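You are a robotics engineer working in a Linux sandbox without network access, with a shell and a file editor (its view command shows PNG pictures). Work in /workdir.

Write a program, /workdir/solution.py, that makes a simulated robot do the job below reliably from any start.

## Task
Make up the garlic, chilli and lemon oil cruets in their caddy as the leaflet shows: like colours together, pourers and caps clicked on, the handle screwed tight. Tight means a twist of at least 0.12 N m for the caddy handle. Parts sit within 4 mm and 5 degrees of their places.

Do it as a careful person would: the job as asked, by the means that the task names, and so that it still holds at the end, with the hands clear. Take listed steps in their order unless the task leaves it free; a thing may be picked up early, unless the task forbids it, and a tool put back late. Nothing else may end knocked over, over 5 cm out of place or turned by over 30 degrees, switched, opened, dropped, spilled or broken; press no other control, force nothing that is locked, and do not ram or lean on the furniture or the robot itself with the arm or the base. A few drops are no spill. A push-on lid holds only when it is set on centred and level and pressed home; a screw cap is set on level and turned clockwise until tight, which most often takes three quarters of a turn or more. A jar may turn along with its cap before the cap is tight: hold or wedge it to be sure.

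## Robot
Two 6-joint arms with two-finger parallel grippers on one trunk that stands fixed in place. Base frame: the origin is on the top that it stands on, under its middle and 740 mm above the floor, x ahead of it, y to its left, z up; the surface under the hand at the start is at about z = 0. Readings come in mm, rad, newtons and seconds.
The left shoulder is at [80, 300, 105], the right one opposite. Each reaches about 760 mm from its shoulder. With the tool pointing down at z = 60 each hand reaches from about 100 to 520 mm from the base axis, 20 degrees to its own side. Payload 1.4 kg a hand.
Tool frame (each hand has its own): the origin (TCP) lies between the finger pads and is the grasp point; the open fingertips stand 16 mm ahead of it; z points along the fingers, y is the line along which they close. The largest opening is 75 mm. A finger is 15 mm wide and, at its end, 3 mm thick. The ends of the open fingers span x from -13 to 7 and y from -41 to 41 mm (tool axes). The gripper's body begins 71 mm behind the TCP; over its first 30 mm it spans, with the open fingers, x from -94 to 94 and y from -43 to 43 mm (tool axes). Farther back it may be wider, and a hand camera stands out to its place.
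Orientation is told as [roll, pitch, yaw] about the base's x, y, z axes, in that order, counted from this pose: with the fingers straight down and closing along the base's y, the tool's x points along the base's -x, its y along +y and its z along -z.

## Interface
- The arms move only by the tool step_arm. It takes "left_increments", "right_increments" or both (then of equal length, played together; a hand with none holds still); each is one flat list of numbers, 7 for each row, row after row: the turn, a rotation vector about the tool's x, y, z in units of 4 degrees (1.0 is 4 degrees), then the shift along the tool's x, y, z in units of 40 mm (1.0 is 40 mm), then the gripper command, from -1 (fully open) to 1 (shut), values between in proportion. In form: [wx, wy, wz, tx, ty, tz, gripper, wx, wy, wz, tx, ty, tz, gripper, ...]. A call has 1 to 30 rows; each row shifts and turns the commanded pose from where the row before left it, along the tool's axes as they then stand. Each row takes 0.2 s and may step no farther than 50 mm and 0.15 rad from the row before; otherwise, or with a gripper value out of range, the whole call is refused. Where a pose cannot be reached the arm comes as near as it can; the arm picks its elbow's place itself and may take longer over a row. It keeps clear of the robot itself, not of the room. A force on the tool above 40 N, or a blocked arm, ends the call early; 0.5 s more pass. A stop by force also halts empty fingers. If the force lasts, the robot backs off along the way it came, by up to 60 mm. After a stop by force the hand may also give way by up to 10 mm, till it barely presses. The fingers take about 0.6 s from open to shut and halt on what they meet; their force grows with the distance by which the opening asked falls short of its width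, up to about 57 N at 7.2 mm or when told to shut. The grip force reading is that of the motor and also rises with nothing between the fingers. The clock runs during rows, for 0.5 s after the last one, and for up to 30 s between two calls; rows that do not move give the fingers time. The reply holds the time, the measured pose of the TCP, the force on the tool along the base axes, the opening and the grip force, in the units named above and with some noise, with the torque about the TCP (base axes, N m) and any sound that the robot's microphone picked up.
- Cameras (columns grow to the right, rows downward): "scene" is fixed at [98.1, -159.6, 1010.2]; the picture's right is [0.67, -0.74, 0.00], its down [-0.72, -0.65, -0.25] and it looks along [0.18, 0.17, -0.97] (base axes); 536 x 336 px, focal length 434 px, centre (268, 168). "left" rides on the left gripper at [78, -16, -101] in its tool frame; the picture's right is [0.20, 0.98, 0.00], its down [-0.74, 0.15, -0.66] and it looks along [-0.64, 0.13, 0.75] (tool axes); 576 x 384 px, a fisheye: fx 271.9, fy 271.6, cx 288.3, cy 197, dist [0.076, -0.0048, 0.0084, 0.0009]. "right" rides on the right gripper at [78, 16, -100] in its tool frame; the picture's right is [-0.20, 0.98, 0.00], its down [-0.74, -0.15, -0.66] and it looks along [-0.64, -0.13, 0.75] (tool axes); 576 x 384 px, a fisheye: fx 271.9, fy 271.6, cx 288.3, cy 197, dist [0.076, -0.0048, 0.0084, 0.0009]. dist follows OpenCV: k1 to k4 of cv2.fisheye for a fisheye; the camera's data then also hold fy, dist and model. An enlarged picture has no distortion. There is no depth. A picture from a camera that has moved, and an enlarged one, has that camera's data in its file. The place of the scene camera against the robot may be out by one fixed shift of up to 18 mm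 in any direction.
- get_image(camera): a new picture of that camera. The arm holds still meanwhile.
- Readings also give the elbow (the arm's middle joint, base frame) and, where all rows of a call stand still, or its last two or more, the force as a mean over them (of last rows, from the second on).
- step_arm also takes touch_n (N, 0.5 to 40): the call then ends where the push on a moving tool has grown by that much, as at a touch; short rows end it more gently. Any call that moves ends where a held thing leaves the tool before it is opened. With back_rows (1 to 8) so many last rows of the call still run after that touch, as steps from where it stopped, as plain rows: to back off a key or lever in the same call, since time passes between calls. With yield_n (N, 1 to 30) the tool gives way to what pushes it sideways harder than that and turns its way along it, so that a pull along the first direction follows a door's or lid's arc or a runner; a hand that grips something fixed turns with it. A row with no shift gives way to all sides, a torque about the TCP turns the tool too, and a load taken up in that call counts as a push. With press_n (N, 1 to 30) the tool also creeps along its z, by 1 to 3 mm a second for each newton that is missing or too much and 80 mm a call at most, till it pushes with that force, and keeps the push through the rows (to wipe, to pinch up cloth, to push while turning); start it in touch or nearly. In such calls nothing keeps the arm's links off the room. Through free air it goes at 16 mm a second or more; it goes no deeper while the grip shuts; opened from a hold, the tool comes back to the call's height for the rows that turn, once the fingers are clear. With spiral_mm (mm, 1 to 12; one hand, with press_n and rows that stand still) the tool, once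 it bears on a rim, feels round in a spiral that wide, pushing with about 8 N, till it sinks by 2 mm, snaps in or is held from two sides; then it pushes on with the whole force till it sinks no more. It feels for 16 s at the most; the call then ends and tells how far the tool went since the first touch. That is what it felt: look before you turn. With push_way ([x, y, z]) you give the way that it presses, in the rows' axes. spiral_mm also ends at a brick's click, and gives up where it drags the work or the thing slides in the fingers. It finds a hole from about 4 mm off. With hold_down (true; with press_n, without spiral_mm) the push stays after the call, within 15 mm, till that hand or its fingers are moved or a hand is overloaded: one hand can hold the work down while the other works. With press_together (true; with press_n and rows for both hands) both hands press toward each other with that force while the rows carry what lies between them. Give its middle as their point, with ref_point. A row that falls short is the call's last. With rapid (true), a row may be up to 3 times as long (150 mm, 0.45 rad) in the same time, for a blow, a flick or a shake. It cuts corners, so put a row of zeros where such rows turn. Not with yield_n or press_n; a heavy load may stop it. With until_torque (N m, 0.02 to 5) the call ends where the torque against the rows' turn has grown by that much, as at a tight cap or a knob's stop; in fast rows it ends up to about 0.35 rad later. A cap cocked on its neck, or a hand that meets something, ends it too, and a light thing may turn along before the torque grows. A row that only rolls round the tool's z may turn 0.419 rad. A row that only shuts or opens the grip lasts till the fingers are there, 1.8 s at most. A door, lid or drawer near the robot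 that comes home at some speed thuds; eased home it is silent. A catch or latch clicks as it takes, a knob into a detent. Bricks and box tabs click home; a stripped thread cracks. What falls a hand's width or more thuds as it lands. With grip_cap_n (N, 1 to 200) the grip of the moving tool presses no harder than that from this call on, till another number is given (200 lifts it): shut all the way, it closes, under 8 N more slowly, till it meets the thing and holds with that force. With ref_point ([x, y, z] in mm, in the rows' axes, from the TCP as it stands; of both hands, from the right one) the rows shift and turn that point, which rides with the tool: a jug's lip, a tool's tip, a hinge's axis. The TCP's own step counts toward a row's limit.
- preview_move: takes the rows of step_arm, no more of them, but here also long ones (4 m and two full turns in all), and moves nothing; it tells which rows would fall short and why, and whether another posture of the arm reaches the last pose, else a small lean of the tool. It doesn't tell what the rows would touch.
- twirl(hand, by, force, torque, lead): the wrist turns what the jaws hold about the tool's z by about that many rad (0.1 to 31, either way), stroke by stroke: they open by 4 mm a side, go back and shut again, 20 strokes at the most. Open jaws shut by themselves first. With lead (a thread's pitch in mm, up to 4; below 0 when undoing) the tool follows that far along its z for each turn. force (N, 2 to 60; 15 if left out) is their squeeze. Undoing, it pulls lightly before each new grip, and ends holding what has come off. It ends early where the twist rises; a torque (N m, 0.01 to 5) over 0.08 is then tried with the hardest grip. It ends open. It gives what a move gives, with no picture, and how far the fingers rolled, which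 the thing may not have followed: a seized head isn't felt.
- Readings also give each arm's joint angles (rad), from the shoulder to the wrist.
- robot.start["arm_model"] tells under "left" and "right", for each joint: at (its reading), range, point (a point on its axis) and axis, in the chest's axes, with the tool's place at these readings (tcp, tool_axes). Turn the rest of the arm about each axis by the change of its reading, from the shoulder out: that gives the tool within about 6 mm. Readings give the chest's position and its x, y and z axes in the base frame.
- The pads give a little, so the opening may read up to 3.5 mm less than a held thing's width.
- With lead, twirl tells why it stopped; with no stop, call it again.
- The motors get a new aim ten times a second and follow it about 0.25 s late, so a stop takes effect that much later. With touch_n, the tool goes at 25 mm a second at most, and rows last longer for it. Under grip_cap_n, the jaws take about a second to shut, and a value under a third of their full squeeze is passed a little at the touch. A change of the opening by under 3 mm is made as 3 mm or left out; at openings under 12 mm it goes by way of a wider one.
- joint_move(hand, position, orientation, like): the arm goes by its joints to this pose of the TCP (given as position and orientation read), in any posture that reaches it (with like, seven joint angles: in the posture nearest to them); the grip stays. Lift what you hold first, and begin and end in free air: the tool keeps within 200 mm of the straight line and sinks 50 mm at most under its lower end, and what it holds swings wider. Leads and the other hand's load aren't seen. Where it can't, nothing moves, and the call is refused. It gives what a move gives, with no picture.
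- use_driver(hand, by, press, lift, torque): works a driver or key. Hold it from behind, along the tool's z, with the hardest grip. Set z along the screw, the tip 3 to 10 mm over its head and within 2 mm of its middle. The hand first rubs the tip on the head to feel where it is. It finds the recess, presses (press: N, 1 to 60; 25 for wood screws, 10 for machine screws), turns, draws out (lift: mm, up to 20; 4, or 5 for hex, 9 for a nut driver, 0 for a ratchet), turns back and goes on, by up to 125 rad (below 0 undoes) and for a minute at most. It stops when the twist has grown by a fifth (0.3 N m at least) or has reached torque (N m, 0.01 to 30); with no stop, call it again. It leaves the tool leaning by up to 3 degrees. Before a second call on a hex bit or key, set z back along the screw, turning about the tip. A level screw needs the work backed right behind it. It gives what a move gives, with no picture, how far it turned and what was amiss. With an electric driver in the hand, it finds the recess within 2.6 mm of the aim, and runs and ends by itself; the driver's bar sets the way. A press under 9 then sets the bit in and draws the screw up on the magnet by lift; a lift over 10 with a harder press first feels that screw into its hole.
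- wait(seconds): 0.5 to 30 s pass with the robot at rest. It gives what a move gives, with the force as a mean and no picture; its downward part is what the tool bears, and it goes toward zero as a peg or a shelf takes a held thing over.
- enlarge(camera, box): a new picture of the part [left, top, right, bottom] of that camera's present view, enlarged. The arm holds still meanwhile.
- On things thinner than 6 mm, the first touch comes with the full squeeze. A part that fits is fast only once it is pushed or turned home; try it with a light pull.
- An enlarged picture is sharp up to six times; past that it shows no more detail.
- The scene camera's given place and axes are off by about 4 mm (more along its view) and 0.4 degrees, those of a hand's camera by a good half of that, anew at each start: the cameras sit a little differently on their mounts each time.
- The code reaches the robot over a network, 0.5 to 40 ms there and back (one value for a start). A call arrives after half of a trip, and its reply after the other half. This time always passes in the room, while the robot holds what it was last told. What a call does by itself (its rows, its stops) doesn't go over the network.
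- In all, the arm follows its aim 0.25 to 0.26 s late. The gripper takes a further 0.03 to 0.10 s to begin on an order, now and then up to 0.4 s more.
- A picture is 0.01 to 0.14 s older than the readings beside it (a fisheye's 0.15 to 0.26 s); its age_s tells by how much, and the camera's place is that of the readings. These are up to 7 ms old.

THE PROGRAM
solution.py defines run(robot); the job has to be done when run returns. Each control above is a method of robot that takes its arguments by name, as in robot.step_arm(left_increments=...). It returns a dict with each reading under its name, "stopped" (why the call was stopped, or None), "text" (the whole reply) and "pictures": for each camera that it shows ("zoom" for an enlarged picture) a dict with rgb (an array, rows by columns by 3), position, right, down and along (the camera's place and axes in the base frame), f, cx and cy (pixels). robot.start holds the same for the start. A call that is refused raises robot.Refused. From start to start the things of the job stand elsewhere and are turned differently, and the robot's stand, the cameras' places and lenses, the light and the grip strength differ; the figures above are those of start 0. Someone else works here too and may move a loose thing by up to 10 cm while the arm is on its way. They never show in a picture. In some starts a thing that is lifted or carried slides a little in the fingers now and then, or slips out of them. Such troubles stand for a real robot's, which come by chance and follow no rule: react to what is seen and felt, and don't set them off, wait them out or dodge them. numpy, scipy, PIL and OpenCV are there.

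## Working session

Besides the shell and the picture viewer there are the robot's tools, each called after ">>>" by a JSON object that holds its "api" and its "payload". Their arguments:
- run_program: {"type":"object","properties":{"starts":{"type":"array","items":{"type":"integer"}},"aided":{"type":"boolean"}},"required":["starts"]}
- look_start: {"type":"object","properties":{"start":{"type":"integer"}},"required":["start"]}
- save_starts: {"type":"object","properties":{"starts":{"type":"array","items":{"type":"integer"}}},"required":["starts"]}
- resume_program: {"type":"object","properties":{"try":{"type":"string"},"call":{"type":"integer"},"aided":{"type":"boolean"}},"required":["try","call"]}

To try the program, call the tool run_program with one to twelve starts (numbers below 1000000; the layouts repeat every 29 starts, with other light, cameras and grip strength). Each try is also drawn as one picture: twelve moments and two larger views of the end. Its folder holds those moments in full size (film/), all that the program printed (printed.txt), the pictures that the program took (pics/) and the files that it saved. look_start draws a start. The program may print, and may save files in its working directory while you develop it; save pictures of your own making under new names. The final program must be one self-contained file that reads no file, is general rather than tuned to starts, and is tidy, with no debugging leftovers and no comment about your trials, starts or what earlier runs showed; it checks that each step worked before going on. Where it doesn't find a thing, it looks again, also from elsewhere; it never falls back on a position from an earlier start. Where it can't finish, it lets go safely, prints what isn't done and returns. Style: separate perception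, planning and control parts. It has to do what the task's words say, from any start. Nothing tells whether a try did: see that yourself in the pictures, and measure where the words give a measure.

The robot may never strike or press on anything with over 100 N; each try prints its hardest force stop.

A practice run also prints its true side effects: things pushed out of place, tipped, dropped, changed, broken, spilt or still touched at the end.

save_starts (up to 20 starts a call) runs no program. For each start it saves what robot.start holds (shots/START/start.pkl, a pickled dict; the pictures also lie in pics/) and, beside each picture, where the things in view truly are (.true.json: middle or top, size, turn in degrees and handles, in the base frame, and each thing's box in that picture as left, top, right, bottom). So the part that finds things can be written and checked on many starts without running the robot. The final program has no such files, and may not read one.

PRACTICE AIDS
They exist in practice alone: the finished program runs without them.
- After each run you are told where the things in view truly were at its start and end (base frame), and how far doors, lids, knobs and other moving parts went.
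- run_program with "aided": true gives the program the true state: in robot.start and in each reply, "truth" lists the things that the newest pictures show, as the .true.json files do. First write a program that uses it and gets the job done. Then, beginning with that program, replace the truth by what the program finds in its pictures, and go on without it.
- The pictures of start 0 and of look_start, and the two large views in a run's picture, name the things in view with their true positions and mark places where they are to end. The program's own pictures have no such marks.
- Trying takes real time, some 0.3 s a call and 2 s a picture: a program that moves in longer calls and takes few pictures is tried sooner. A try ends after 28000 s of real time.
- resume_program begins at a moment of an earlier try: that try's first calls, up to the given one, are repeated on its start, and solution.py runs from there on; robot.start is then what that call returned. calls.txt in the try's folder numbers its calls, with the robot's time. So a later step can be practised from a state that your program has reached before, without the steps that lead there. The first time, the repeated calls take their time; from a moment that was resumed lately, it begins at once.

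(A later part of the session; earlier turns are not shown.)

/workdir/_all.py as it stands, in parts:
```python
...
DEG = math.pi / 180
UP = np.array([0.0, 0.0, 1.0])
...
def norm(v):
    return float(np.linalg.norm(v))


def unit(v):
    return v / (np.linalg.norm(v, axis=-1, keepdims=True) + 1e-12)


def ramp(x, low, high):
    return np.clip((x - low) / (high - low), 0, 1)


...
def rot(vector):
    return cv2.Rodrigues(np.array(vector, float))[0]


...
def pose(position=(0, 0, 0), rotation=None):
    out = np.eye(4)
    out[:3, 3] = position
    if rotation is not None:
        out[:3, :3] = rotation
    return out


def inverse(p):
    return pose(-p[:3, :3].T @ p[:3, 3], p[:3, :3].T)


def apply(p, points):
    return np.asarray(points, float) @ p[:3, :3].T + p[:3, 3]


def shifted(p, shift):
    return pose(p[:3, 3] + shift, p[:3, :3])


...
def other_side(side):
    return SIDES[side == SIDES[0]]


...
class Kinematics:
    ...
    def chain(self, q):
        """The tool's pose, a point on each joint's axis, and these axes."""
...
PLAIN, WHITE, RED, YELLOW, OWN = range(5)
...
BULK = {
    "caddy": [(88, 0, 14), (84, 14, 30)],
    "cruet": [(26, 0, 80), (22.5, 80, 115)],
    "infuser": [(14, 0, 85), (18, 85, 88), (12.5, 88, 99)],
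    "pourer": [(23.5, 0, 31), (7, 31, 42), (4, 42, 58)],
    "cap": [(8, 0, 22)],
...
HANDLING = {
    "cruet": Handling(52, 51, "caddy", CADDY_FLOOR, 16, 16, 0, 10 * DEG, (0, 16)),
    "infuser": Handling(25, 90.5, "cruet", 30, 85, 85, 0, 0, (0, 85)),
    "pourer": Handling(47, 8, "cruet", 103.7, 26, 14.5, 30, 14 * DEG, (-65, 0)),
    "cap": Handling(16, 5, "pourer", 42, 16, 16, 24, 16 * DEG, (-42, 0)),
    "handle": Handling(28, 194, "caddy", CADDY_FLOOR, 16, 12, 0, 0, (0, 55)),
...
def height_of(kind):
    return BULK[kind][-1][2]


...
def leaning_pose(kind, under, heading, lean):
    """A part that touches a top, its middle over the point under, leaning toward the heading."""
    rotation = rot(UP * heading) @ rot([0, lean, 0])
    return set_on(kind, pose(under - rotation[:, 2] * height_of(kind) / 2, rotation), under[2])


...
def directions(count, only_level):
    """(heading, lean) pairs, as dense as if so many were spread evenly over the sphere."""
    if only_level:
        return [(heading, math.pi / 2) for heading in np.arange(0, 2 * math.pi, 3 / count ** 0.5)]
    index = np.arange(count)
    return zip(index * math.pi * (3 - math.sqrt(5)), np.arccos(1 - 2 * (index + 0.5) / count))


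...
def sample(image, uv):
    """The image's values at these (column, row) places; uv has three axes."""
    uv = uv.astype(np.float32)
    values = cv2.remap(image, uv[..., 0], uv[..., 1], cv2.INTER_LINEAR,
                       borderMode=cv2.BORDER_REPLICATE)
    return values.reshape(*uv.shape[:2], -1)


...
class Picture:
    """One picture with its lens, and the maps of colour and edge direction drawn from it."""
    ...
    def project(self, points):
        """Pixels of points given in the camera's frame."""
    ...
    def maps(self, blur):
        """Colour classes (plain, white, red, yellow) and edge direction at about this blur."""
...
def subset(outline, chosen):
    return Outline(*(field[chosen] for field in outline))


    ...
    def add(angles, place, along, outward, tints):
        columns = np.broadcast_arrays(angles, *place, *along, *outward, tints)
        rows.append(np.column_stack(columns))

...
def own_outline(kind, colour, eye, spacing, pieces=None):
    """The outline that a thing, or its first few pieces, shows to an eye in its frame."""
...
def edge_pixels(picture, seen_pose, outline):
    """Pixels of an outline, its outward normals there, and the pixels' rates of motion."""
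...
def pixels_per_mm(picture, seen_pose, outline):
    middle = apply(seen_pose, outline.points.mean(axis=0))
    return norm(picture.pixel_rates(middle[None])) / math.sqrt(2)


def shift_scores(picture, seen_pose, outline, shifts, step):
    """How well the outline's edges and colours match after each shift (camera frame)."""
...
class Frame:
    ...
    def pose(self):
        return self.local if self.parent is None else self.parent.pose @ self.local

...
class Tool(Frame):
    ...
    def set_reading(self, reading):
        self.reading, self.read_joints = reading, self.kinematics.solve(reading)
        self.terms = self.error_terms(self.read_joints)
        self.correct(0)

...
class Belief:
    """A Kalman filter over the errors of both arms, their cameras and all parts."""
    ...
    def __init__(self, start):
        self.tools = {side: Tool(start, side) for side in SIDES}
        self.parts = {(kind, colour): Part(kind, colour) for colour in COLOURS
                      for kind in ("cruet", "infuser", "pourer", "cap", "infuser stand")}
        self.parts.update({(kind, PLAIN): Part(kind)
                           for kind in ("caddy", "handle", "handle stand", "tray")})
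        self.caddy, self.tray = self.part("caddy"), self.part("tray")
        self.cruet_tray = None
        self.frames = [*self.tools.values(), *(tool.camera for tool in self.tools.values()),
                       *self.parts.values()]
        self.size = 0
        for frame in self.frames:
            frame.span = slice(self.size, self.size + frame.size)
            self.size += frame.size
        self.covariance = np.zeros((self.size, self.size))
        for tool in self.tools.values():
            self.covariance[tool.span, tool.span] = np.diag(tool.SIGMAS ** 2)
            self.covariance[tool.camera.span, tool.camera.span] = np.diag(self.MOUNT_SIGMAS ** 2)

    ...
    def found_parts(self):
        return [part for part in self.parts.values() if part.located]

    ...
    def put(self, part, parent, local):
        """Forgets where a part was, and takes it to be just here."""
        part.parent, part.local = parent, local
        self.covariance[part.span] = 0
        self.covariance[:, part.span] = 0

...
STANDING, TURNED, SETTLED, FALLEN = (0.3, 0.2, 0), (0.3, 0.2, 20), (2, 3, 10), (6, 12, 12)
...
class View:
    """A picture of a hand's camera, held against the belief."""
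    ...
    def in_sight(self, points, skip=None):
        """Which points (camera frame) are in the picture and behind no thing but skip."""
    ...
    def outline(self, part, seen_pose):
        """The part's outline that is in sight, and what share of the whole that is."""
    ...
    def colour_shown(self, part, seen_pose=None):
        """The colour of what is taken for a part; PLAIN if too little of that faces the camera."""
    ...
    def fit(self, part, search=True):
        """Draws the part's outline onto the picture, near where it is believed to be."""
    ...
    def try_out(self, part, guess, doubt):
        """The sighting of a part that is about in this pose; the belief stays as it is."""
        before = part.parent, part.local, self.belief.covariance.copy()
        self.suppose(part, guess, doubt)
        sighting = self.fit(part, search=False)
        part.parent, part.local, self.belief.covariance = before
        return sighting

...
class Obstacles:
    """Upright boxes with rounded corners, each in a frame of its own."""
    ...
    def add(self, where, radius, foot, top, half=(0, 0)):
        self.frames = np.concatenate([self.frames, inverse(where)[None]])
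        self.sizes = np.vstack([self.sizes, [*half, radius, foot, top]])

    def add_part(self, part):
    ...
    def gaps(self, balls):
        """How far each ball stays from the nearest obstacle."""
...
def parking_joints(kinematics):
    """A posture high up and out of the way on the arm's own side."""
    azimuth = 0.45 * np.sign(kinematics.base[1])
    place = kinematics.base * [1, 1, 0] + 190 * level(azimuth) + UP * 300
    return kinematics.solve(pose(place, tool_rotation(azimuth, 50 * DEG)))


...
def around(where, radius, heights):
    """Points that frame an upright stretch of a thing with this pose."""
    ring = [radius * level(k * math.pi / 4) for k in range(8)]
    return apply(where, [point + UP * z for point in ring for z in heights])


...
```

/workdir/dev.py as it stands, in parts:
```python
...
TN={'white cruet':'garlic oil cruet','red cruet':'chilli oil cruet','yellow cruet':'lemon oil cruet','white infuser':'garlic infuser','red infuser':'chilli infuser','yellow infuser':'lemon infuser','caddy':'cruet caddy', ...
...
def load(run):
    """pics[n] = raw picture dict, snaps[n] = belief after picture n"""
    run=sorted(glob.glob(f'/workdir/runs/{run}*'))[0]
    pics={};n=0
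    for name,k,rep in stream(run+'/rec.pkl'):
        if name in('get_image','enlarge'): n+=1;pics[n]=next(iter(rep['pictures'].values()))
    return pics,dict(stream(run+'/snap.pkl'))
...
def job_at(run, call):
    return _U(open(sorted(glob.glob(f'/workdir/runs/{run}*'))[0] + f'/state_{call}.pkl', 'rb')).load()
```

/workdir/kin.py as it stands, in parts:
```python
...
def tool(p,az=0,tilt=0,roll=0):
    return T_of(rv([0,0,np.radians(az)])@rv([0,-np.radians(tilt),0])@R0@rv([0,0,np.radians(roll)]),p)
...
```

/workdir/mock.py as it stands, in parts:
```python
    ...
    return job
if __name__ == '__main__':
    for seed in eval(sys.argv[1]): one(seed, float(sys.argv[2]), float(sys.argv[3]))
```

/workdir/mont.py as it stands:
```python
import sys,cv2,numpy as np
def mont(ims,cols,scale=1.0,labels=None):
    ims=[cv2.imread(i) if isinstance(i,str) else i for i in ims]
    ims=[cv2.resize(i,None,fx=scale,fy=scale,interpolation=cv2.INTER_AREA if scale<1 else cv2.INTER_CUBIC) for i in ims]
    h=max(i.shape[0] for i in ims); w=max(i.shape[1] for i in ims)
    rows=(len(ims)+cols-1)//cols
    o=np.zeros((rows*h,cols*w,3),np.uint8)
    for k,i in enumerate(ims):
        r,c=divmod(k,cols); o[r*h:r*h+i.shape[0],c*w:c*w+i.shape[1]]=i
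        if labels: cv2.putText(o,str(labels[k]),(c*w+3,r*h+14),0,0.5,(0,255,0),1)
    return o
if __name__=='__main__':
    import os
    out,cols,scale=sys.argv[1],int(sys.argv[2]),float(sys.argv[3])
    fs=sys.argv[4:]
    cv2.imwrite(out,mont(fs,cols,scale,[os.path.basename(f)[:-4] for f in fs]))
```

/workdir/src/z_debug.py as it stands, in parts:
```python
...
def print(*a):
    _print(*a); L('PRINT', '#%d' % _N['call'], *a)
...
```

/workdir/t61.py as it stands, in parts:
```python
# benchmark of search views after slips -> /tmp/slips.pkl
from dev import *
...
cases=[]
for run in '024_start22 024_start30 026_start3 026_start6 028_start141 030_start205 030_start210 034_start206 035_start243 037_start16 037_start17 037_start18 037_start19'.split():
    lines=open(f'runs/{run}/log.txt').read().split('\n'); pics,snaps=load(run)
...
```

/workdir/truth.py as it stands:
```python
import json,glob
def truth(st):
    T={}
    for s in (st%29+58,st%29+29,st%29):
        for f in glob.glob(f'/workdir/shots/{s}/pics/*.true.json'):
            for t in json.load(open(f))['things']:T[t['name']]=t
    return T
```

```bash
cd /workdir && cat > bench.py <<'E'
from dev import *
def view_of(case,k,drop=True):
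    n,pic,s=case['views'][k]; B=Belief(case['start']); tool=B.tools[s['side']]
    tool.set_reading(s['tool']); tool.camera.local=inverse(tool.pose)@s['camera']; tool.opening=s['opening']; B.covariance*=1e-3
    o=B.tools[other_side(s['side'])]; o.set_reading(o.kinematics.chain(parking_joints(o.kinematics))[0])
    for p in B.parts.values():
        if p.name in s['parts']: B.put(p,None,s['parts'][p.name]); p.found=p.known=True
    B.cruet_tray=case.get('cruet_tray',np.array([320.,400,0]))
    part=next(p for p in B.parts.values() if p.name==case['name']); part.found=False; part.known=part.disturbed=True
    B.put(part,None,case['last'])
    return View(B,tool,Picture(pic,s['wood'])),part
E
cat > t62.py <<'E'
from bench import *
cases=pickle.load(open('/tmp/slips.pkl','rb'))
for c in cases:
    kind=c['name'].split()[-1]
    pics,snaps=load(c['run']); n0=c['views'][0][0]
    try:
        calls=sorted(int(f.split('_')[-1][:-4]) for f in glob.glob(f"runs/{c['run']}/state_*.pkl"))
        job=job_at(c['run'],min(x for x in calls if x>=c['call'])); c['cruet_tray']=job.belief.cruet_tray
        c['last']=next(p for p in job.belief.parts.values() if p.name==c['name']).pose
    except Exception as e:
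        c['last']=snaps[max(n for n in snaps if n<n0)]['parts'][c['name']]; print('  no state',repr(e)[:60])
    if c['run']=='035_start243':
        c['ref']=next(s['parts'][c['name']] for n,p,s in c['views'][3:] if c['name'] in s['parts'])
    if c['ref'] is None:
        s=c['views'][0][2]; H=lambda n:height_of(n.split()[-1])/2
        names=[n for n in s['parts'] if n in TN and TN[n] in c['truths'] and n!=c['name'] and n!='tray']
        A=np.array([c['truths'][TN[n]]['centre'][:2] for n in names]); Bm=np.array([apply(s['parts'][n],UP*H(n))[:2] for n in names])
        M=cv2.estimateAffinePartial2D(A,Bm)[0]; mid=np.r_[M@np.r_[c['truth']['centre'][:2],1],c['truth']['centre'][2]]
        views=[view_of(c,k) for k in range(len(c['views']))]; res=[]
        for h in np.arange(0,360,10)*DEG:
            R=rot(UP*h)@rot([0,c['truth']['tilt']*DEG,0]); g=pose(mid-R[:,2]*H(c['name']),R)
            ss=[v.try_out(p,g,SETTLED) for v,p in views[:7]]
            res.append((np.mean([s.merit for s in ss if s] or [0]),h,g))
        best=max(res,key=lambda r:r[0]); c['ref']=best[2]; print('  ref',best[0],best[1]/DEG,mid)
    out=[]
    for k in range(len(c['views'])):
        v,p=view_of(c,k); s=v.try_out(p,c['ref'],SETTLED)
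        out.append('-' if not s else '%.2f/%.1f/%.1f%s'%(s.merit,s.fit.tinted,s.share,'' if s.identifies and v.colour_shown(p,s.fit.pose)==p.colour else '!'))
    print(c['run'],c['name'],'dist %.0f'%norm((apply(c['ref'],UP*40)-apply(c['last'],UP*40))[:2]),' '.join(out),flush=True)
pickle.dump(cases,open('/tmp/slips2.pkl','wb'))
E
OMP_NUM_THREADS=1 python3 t62.py
```

```text
  ref 0.6526497520665077 200.0 [ 327.82 -369.7    31.  ]
024_start22 yellow infuser dist 40 0.63/1.0/0.3! 0.63/0.8/1.0! 0.72/0.9/1.0 0.63/0.9/0.9! 0.72/0.8/0.8 0.63/0.1/0.6! 0.61/0.8/1.0! - 0.68/0.6/0.7 - 0.74/1.0/0.2! -
024_start30 handle dist 2 0.88/1.0/0.9 0.87/1.0/0.9 0.95/1.0/0.5
026_start3 red cruet dist 39 0.61/0.3/0.8! 0.66/0.4/1.0 0.73/0.5/1.0 0.80/0.7/1.0
026_start3 white infuser dist 43 0.73/1.4/0.8 0.73/1.3/0.8 0.78/1.6/0.9! 0.71/1.5/0.9 0.81/1.8/0.9 0.77/0.7/0.7 0.71/1.6/1.0! 0.82/1.6/1.0
026_start6 red cruet dist 156 0.15/0.0/0.5! 0.18/0.0/1.0! 0.81/0.7/1.0 0.80/1.0/1.0 0.62/0.5/1.0!
026_start6 white infuser dist 4 0.82/1.5/0.9 0.76/1.6/0.9 0.83/1.3/0.9
026_start6 red infuser dist 44 0.77/0.8/0.9 0.67/0.8/1.0 0.76/0.7/1.0
026_start6 yellow infuser dist 36 0.73/0.9/1.0 0.73/0.8/0.9 0.77/0.9/1.0 0.65/0.8/0.9 0.67/0.9/1.0 0.74/0.7/0.9 0.73/0.9/0.8
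026_start6 white pourer dist 40 0.75/1.1/1.0 - 0.86/0.9/0.7 0.88/1.3/1.0 0.85/1.4/0.9 0.85/1.0/1.0
028_start141 white cruet dist 144 - 0.81/1.0/1.0 0.79/1.1/1.0 - 0.87/0.9/1.0 0.90/0.8/0.8 - 0.74/1.1/1.0
030_start205 yellow infuser dist 21 0.74/0.8/1.0 0.80/0.9/1.0 0.72/0.8/1.0
030_start210 white cruet dist 3 0.83/0.7/1.0 0.81/1.1/1.0 0.74/0.9/1.0
034_start206 red cruet dist 197 - - 0.91/0.9/0.8 0.67/0.4/1.0 0.62/0.4/1.0!
035_start243 red cruet dist 176 0.78/0.7/0.6 - - 0.70/0.6/0.9 0.77/0.8/1.0 0.73/0.9/0.5! 0.70/0.6/1.0 0.72/0.4/1.0 0.75/0.6/1.0 0.77/0.7/1.0 0.63/0.6/1.0 0.75/0.7/1.0
  ref 0.7654177264032515 250.00000000000003 [192.   156.99  53.  ]
037_start16 white cruet dist 20 0.71/0.4/1.0 0.82/1.3/1.0 0.78/0.8/0.9 0.76/1.2/1.0 0.75/1.2/1.0 0.77/1.4/1.0 - - - 0.77/0.8/0.5! - -
  ref 0.7961444520942434 260.0 [321.11 245.49  62.  ]
037_start17 white cruet dist 59 0.80/0.1/1.0! 0.84/0.1/1.0! 0.82/0.1/1.0! 0.79/0.2/1.0! 0.75/0.1/1.0! - 0.78/0.4/1.0 - - - - 0.68/0.0/0.8!
037_start18 white cruet dist 58 0.79/1.1/1.0 0.81/1.2/0.9 0.81/1.1/1.0 0.79/1.0/0.5! 0.76/1.7/1.0 0.77/1.4/0.9
037_start18 red cruet dist 3 0.76/0.6/0.8 0.69/0.5/1.0 0.68/0.5/1.0
037_start18 yellow cruet dist 82 0.69/0.6/0.9 0.73/0.7/1.0 0.76/0.7/1.0
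037_start18 white infuser dist 8 0.69/1.7/0.9 0.73/0.5/0.9 0.74/0.6/0.9
  ref 0.5725125386257687 0.0 [426.52 -97.03  26.  ]
037_start18 red infuser dist 32 0.60/0.5/1.0! 0.62/0.2/0.8! 0.40/0.0/1.0! 0.66/0.8/1.0! - 0.62/0.2/1.0! 0.54/0.3/0.9! - - - 0.68/0.4/1.0! 0.57/0.3/1.0!
037_start19 white cruet dist 16 0.79/0.5/1.0 0.72/1.0/0.9 0.75/0.6/1.0 0.74/0.7/1.0
  ref 0.6725812049687798 280.0 [733.2  298.49  26.  ]
037_start19 red cruet dist 341 - 0.68/0.6/0.6 0.69/0.3/0.2! 0.66/0.6/1.0 - - 0.66/0.5/1.0 0.60/0.6/1.0! 0.76/0.6/1.0 - - -
```

```bash
cd /workdir && cat > t63.py <<'E'
from bench import *
cases=pickle.load(open('/tmp/slips2.pkl','rb'))
def crop(c,k,size=130,tint=False):
    v,p=view_of(c,k); s=v.try_out(p,c['ref'],SETTLED)
    if not s: return None
    o,_=v.outline(p,s.fit.pose); uv=v.picture.project(apply(s.fit.pose,o.points)); m=uv.mean(axis=0)
    K=260/size; M=np.array([[K,0,130-K*m[0]],[0,K,130-K*m[1]]])
    rgb=c['views'][k][1]['rgb']
    im=cv2.warpAffine(rgb[...,::-1].copy(),M,(260,260),flags=cv2.INTER_CUBIC)
    t=cv2.warpAffine((v.picture.maps(0.7)[0][...,p.colour]*255).astype(np.uint8),M,(260,260)); t=cv2.cvtColor(t,cv2.COLOR_GRAY2BGR)
    for u in uv@M[:,:2].T+M[:,2]: cv2.circle(t,tuple(np.round(u).astype(int)),1,(0,255,0),-1)
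    out=np.vstack([im[::-1,::-1],t[::-1,::-1]]).copy(); cv2.putText(out,'%s %d m%.2f t%.1f'%(c['run'][-7:],k,s.merit,s.fit.tinted),(2,12),0,.45,(255,255,0)); return out
if __name__=='__main__':
  rows=[]
  for i in map(int,sys.argv[1].split()):
    c=cases[i]; ims=[x for x in (crop(c,k) for k in range(len(c['views']))) if x is not None][:6]
    ims+=[np.zeros_like(ims[0])]*(6-len(ims)); rows.append(np.hstack(ims)); print(c['views'][0][2]['wood'])
  cv2.imwrite('m.png',np.vstack(rows))
E
OMP_NUM_THREADS=1 python3 t63.py "15 20"
```

```text
[0.43 0.56 4.73]
[0.36 0.64 4.44]
```

View /workdir/m.png

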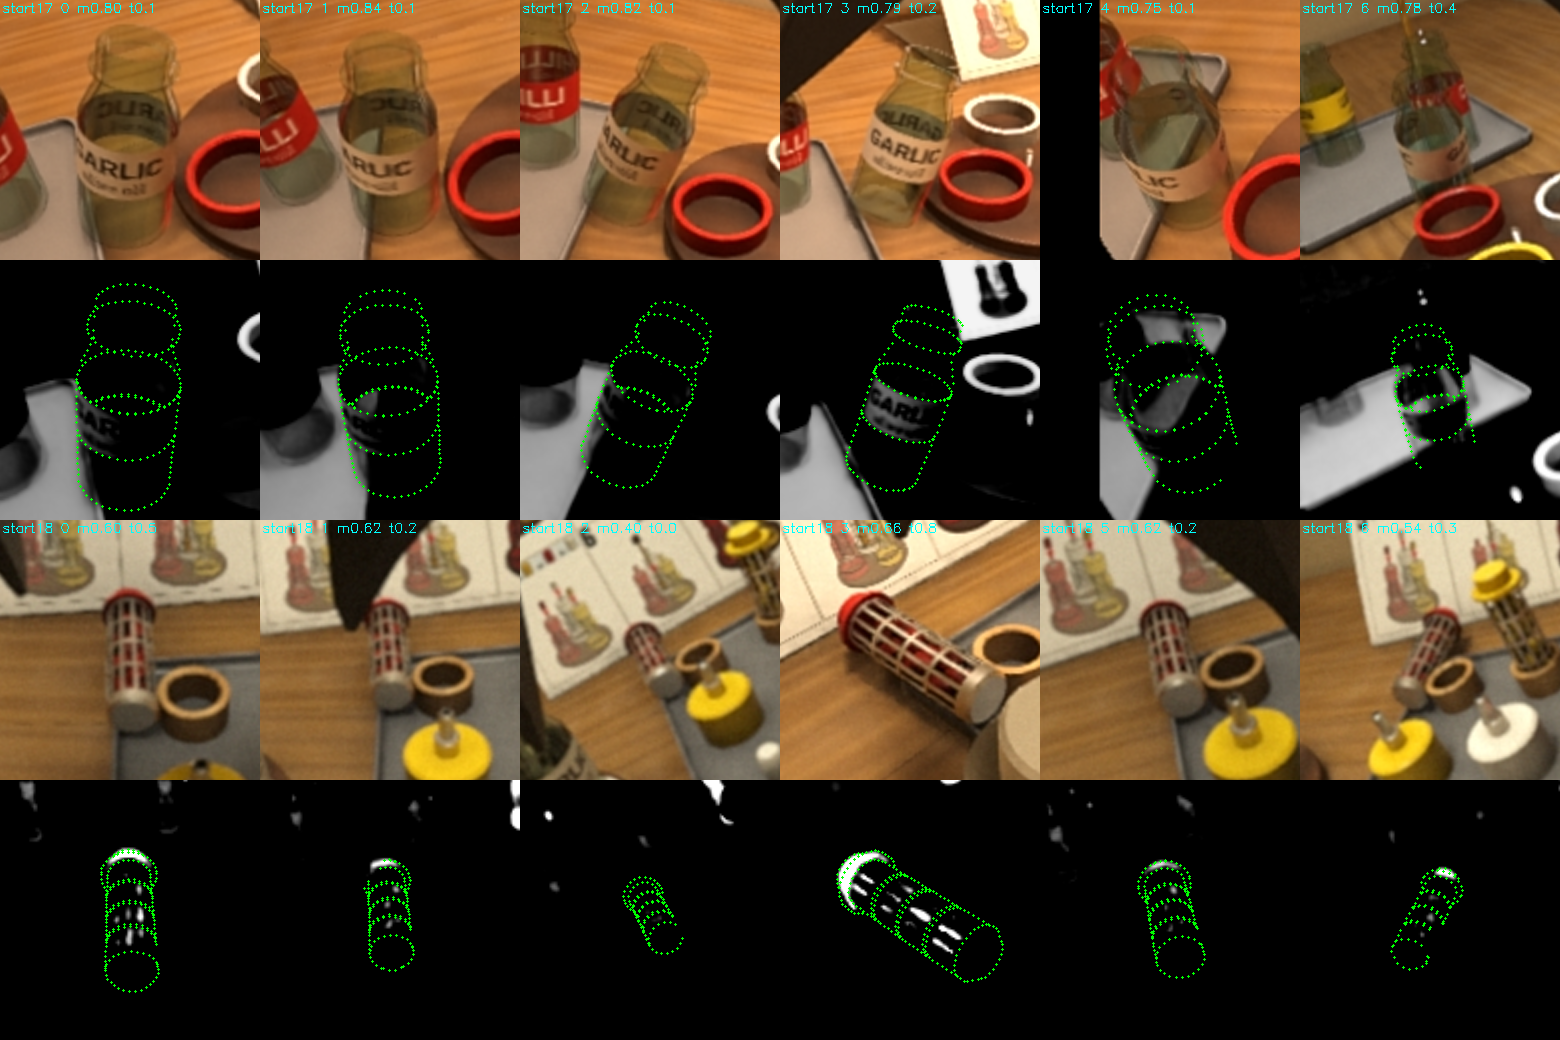

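```bash
cd /workdir && cat > t64.py <<'E'
from bench import *
cv2.setNumThreads(1)
STEP=4.0; R=96; LEVELS=np.arange(0,41,5.0)
def plane(around,reach):
    a=np.arange(-reach,reach+1,STEP); x,y=np.meshgrid(around[0]+a,around[1]+a)
    return np.stack([x,y,0*x],-1)
def votes(v,part,around,rests,colour,base):
    cam=v.tool.camera.pose; to=inverse(cam); eye=cam[:3,3]; kind=part.kind
    wide=plane(around,R+32); flat=wide.reshape(-1,3)+UP*15; tiles=(flat[:,0]>around[0])*2+(flat[:,1]>around[1])
    cells=plane(around,R)[None]+LEVELS[:,None,None,None]*UP
    out=np.zeros((len(rests),*cells.shape[:3]),np.float32); vis={}
    for i,rest in enumerate(rests):
        mid=apply(rest,UP*height_of(kind)/2); sc=np.zeros(len(flat),np.float32)
        for t in range(4):
            ch=tiles==t; m=flat[ch].mean(axis=0); sp=to@shifted(rest,m)
            o=own_outline(kind,colour,inverse(sp)[:3,3],2+height_of(kind)/25)
            o=o._replace(trust=o.trust**TP)
            o=subset(o,slice(None,None,1+len(o.points)//70))
            sc[ch]=shift_scores(v.picture,sp,o,(flat[ch]-m)@to[:3,:3].T,STEP*BL)
        p=cells+mid; hit=eye+(p-eye)*((mid[2]+15-eye[2])/(p[...,2:]-eye[2]))
        uv=(hit[...,:2]-wide[0,0,:2])/STEP
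        key=round(mid[2]/15)
        if key not in vis: vis[key]=v.in_sight(apply(to,p.reshape(-1,3))).reshape(p.shape[:3])
        out[i]=(sample(sc.reshape(wide.shape[:2]),uv.reshape(-1,uv.shape[2],2)).reshape(p.shape[:3])-base)*vis[key]
    return out
def room(v,part,around,rests):
    things=Obstacles(); things.add(pose(),55,0,1000)
    for o in v.belief.found_parts():
        if o.kind in ('caddy',*HANDLING): things.add_part(o)
    cells=plane(around,R)[None]+LEVELS[:,None,None,None]*UP
    big=plane(around,R+120)[None]+np.arange(0,170,STEP)[:,None,None,None]*UP
    f=np.array([things.gaps(np.column_stack([b.reshape(-1,3),np.zeros(b.size//3)])).reshape(b.shape[:2]) for b in big])
    core=[(z,0.3*r) for r,a,b in BULK[part.kind] for z in np.linspace(a,b,5)[1:-1]]; out=[]
    for rest in rests:
        ok=True
        for z,r in core:
            ix=np.round((cells+apply(rest,UP*z)-big[0,0,0])/STEP).astype(int)
            ok=ok&(f[np.clip(ix[...,2],0,len(f)-1),ix[...,1],ix[...,0]]>r)
        out.append(ok)
    return np.array(out),cells
def top(total,ok,cells,rests,kind,n=30):
    s=np.where(ok,total,-9).reshape(len(rests),-1); cand=[]
    for i in range(len(rests)):
        j=s[i].argmax(); cand.append((s[i,j],shifted(rests[i],cells.reshape(-1,3)[j])))
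    cand.sort(key=lambda c:-c[0]); kept=[]
    for sc,g in cand:
        if all(dist(g,k,kind)>14 for _,k in kept): kept.append((sc,g))
        if len(kept)==n: break
    return kept
def dist(a,b,kind):
    e=[0*UP,UP*height_of(kind)]; return np.linalg.norm(apply(a,e)-apply(b,e),axis=1).max()
TP,BL=0.5,0.75
if __name__=='__main__':
  cases=pickle.load(open('/tmp/slips2.pkl','rb'))
  for i in map(int,sys.argv[1].split()):
    c=cases[i]; kind=c['name'].split()[-1]; around=apply(c['last'],UP*height_of(kind)/2)*[1,1,0]
    rests=[leaning_pose(kind,np.zeros(3),h,l) for h,l in directions(80+int(height_of(kind)**2/40),False)]
    total=0; line=[]; t0=time.time()
    for k in range(min(5,len(c['views']))):
        v,p=view_of(c,k)
        if k==0: ok,cells=room(v,p,around,rests)
        total=total+votes(v,p,around,rests,PLAIN,0.1)
        t=top(total,ok,cells,rests,kind); r=[j for j,(s,g) in enumerate(t) if dist(g,c['ref'],kind)<16]
        line.append('%s(%.2f/%.2f)'%(r[0] if r else '-',t[r[0]][0] if r else 0,t[1 if r and r[0]==0 else 0][0]))
    print(i,c['run'],c['name'],' '.join(line),'%.0fs'%(time.time()-t0),flush=True)
E
(OMP_NUM_THREADS=1 python3 t64.py "14 20 0" & OMP_NUM_THREADS=1 python3 t64.py "15 2 3"; wait)
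```

```text
15 037_start17 white cruet -(0.00/0.66) -(0.00/0.79) -(0.00/1.34) 9(1.17/1.33) 0(1.35/1.31) 127s
14 037_start16 white cruet -(0.00/0.48) -(0.00/0.73) 0(0.87/0.81) 4(1.06/1.17) 0(1.42/1.39) 128s
20 037_start18 red infuser -(0.00/0.62) -(0.00/1.04) -(0.00/1.13) 3(1.05/1.18) 3(1.05/1.18) 98s
2 026_start3 red cruet -(0.00/0.76) 0(0.70/0.70) 0(0.98/0.97) 0(1.32/1.19) 106s
0 024_start22 yellow infuser -(0.00/0.50) -(0.00/0.83) -(0.00/1.34) -(0.00/1.47) -(0.00/2.00) 103s
3 026_start3 white infuser -(0.00/0.65) -(0.00/0.88) -(0.00/0.82) -(0.00/0.82) -(0.00/0.94) 106s
```

```bash
cd /workdir && cat > t65.py <<'E'
from bench import *
cases=pickle.load(open('/tmp/slips2.pkl','rb')); rows=[]
for i in map(int,sys.argv[1].split()):
    c=cases[i]; ims=[]
    for k in range(4):
        v,p=view_of(c,k); sp=inverse(v.tool.camera.pose)@c['ref']; o,sh=v.outline(p,sp)
        if len(o.points)<10: ims.append(np.zeros((600,300,3),np.uint8)); continue
        uv=v.picture.project(apply(sp,o.points)); m=uv.mean(axis=0); size=200
        K=300/size; M=np.array([[K,0,150-K*m[0]],[0,K,150-K*m[1]]])
        im=cv2.warpAffine(c['views'][k][1]['rgb'][...,::-1].copy(),M,(300,300),flags=cv2.INTER_CUBIC)
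        for u in uv[::2]@M[:,:2].T+M[:,2]: cv2.circle(im,tuple(np.round(u).astype(int)),0,(0,255,0),-1)
        w=v.picture.maps(1.4)[1]; hsv=np.dstack([(np.arctan2(w[...,1],w[...,0])/np.pi*90+90),np.full(w.shape[:2],255),np.hypot(w[...,0],w[...,1])*255]).astype(np.uint8)
        t=cv2.warpAffine(cv2.cvtColor(hsv,cv2.COLOR_HSV2BGR),M,(300,300))
        ims.append(np.vstack([im[::-1,::-1],t[::-1,::-1]]))
        oo=o._replace(tints=0*o.tints,trust=o.trust**.5)
        print(i,k,'scale %.2f'%pixels_per_mm(v.picture,sp,o),[round(float(shift_scores(v.picture,sp,oo,np.zeros((1,3)),st)[0]),2) for st in(1,2,3,4,6)])
    rows.append(np.hstack(ims))
cv2.imwrite('m.png',np.vstack(rows))
E
OMP_NUM_THREADS=1 python3 t65.py "0 3"
```

```text
0 0 scale 0.45 [-0.13, -0.13, -0.13, -0.13, -0.16]
0 1 scale 0.71 [0.1, 0.1, 0.1, 0.07, 0.04]
0 2 scale 0.87 [0.15, 0.15, 0.12, 0.09, 0.05]
0 3 scale 0.65 [0.15, 0.15, 0.15, 0.11, 0.07]
3 0 scale 1.04 [0.31, 0.31, 0.2, 0.2, -0.03]
3 1 scale 1.05 [0.35, 0.35, 0.26, 0.26, -0.03]
3 2 scale 1.45 [0.41, 0.39, 0.27, 0.27, 0.08]
3 3 scale 1.09 [0.29, 0.25, 0.18, 0.09, -0.01]
```

View /workdir/m.png

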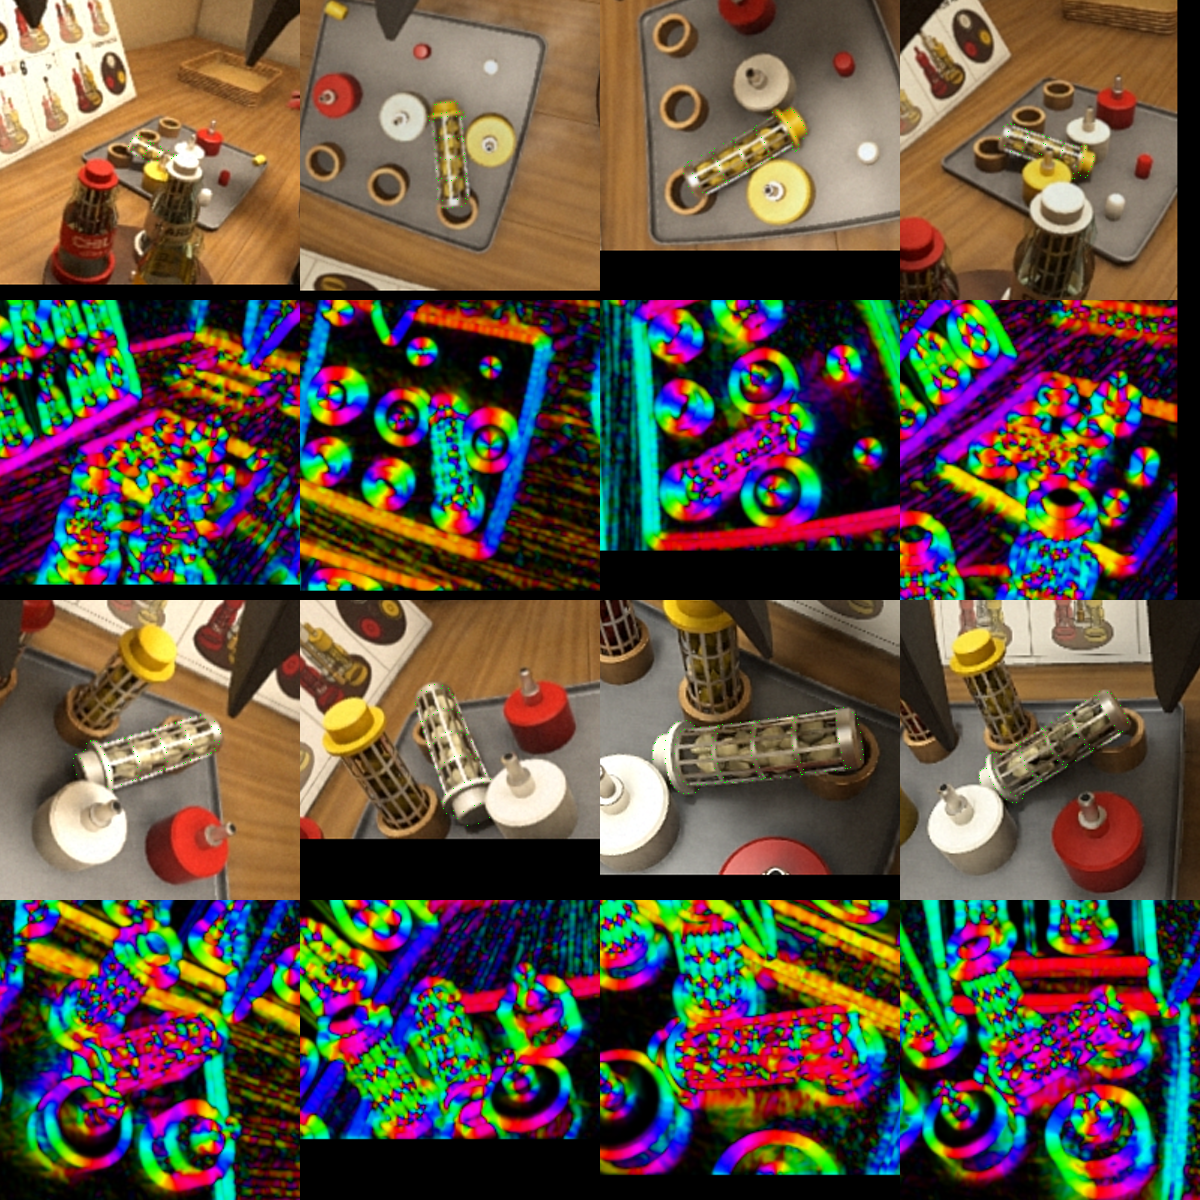

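```bash
cd /workdir && python3 - <<'E'
s=open('t64.py').read()
s=s.replace("o=o._replace(trust=o.trust**TP)","o=subset(o._replace(trust=0*o.trust+1),o.outward.any(axis=1))")
s=s.replace("1+len(o.points)//70","1+len(o.points)//50")
s=s.replace("def room(","""def explain(v):
    pic=v.picture; mask=np.zeros((*pic.size[::-1],2),np.float32); to=inverse(v.tool.camera.pose); cnt=np.zeros(pic.size[::-1],np.float32)
    for p in v.belief.found_parts():
        sp=to@p.pose; o=own_outline(p.kind,p.colour,inverse(sp)[:3,3],1.0); o=subset(o,v.in_sight(apply(sp,o.points),p))
        if len(o.points)==0: continue
        uv,n,_=edge_pixels(pic,sp,o); d=np.column_stack([n[:,0]**2-n[:,1]**2,2*n.prod(axis=1)])
        for u,w in zip(np.round(uv).astype(int),d): cv2.circle(mask,tuple(map(int,u)),3,tuple(map(float,w)),-1)
    orig=pic.maps
    cache={}
    def maps(blur):
        t,w=orig(blur)
        if id(w) not in cache: cache[id(w)]=w*(1-0.85*ramp((unit(w)*mask).sum(axis=2),0.3,0.8))[...,None].astype(np.float32)
        return t,cache[id(w)]
    pic.maps=maps
def room(""")
s=s.replace("        if k==0: ok,","        explain(v)\n        if k==0: ok,").replace("R=96","R=64").replace("rests,PLAIN,0.1","rests,p.colour if p.colour>WHITE else PLAIN,0.1")
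open('t64.py','w').write(s)
E
(OMP_NUM_THREADS=1 python3 t64.py "14 20 0" & OMP_NUM_THREADS=1 python3 t64.py "15 2 3"; wait)
```

```text
15 037_start17 white cruet -(0.00/0.44) 10(0.49/0.66) 17(0.68/1.02) 9(0.88/1.07) 0(1.08/1.05) 68s
14 037_start16 white cruet -(0.00/0.28) -(0.00/0.40) 2(0.50/0.56) 1(0.68/0.69) 0(0.99/0.97) 69s
2 026_start3 red cruet -(0.00/0.40) 0(0.64/0.60) 0(0.97/0.93) 0(1.32/1.28) 61s
20 037_start18 red infuser -(0.00/0.37) -(0.00/0.65) -(0.00/0.85) 0(1.14/1.06) 0(1.14/1.06) 60s
3 026_start3 white infuser -(0.00/0.59) -(0.00/0.68) 3(0.67/0.83) 1(0.80/0.88) 1(1.05/1.05) 54s
0 024_start22 yellow infuser -(0.00/0.43) -(0.00/0.54) 11(0.69/0.78) 2(0.99/1.08) 1(1.35/1.42) 59s
```

```bash
cd /workdir && sed -n 1,200p src/f_control.py | sed -n '1,200p' | grep -n "def look" -A 32; python3 mont.py m.png 3 0.62 runs/037_start19/ov/0{28,30,33,34,35}.jpg runs/037_start19/film/*11*
```

```text
179:    def look(self, focus=None):
180-        """A view from where the hand stands, enlarged around these points if they are few."""
181-        box = None if focus is None else self.box_around(focus)
182-        if box is None:
183-            reply = self.robot.get_image(camera=self.side)
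184-        else:
185-            reply = self.robot.enlarge(camera=self.side, box=box)
186-        picture = Picture(next(iter(reply["pictures"].values())), self.wood)
187-        return View(self.belief, self.tool, picture)
188-
189-    def box_around(self, points):
190-        lens = self.tool.lens
191-        uv = np.clip(lens.project(apply(inverse(self.tool.camera.pose), points)), 0, lens.size)
192-        low, high = uv.min(axis=0), uv.max(axis=0)
193-        side = max(110, (high - low).max() + 30)
194-        if side > 330:
195-            return None
196-        corner = np.clip((low + high - side) / 2, 0, lens.size - side).astype(int)
197-        return [int(v) for v in (*corner, *(corner + int(side)))]
```

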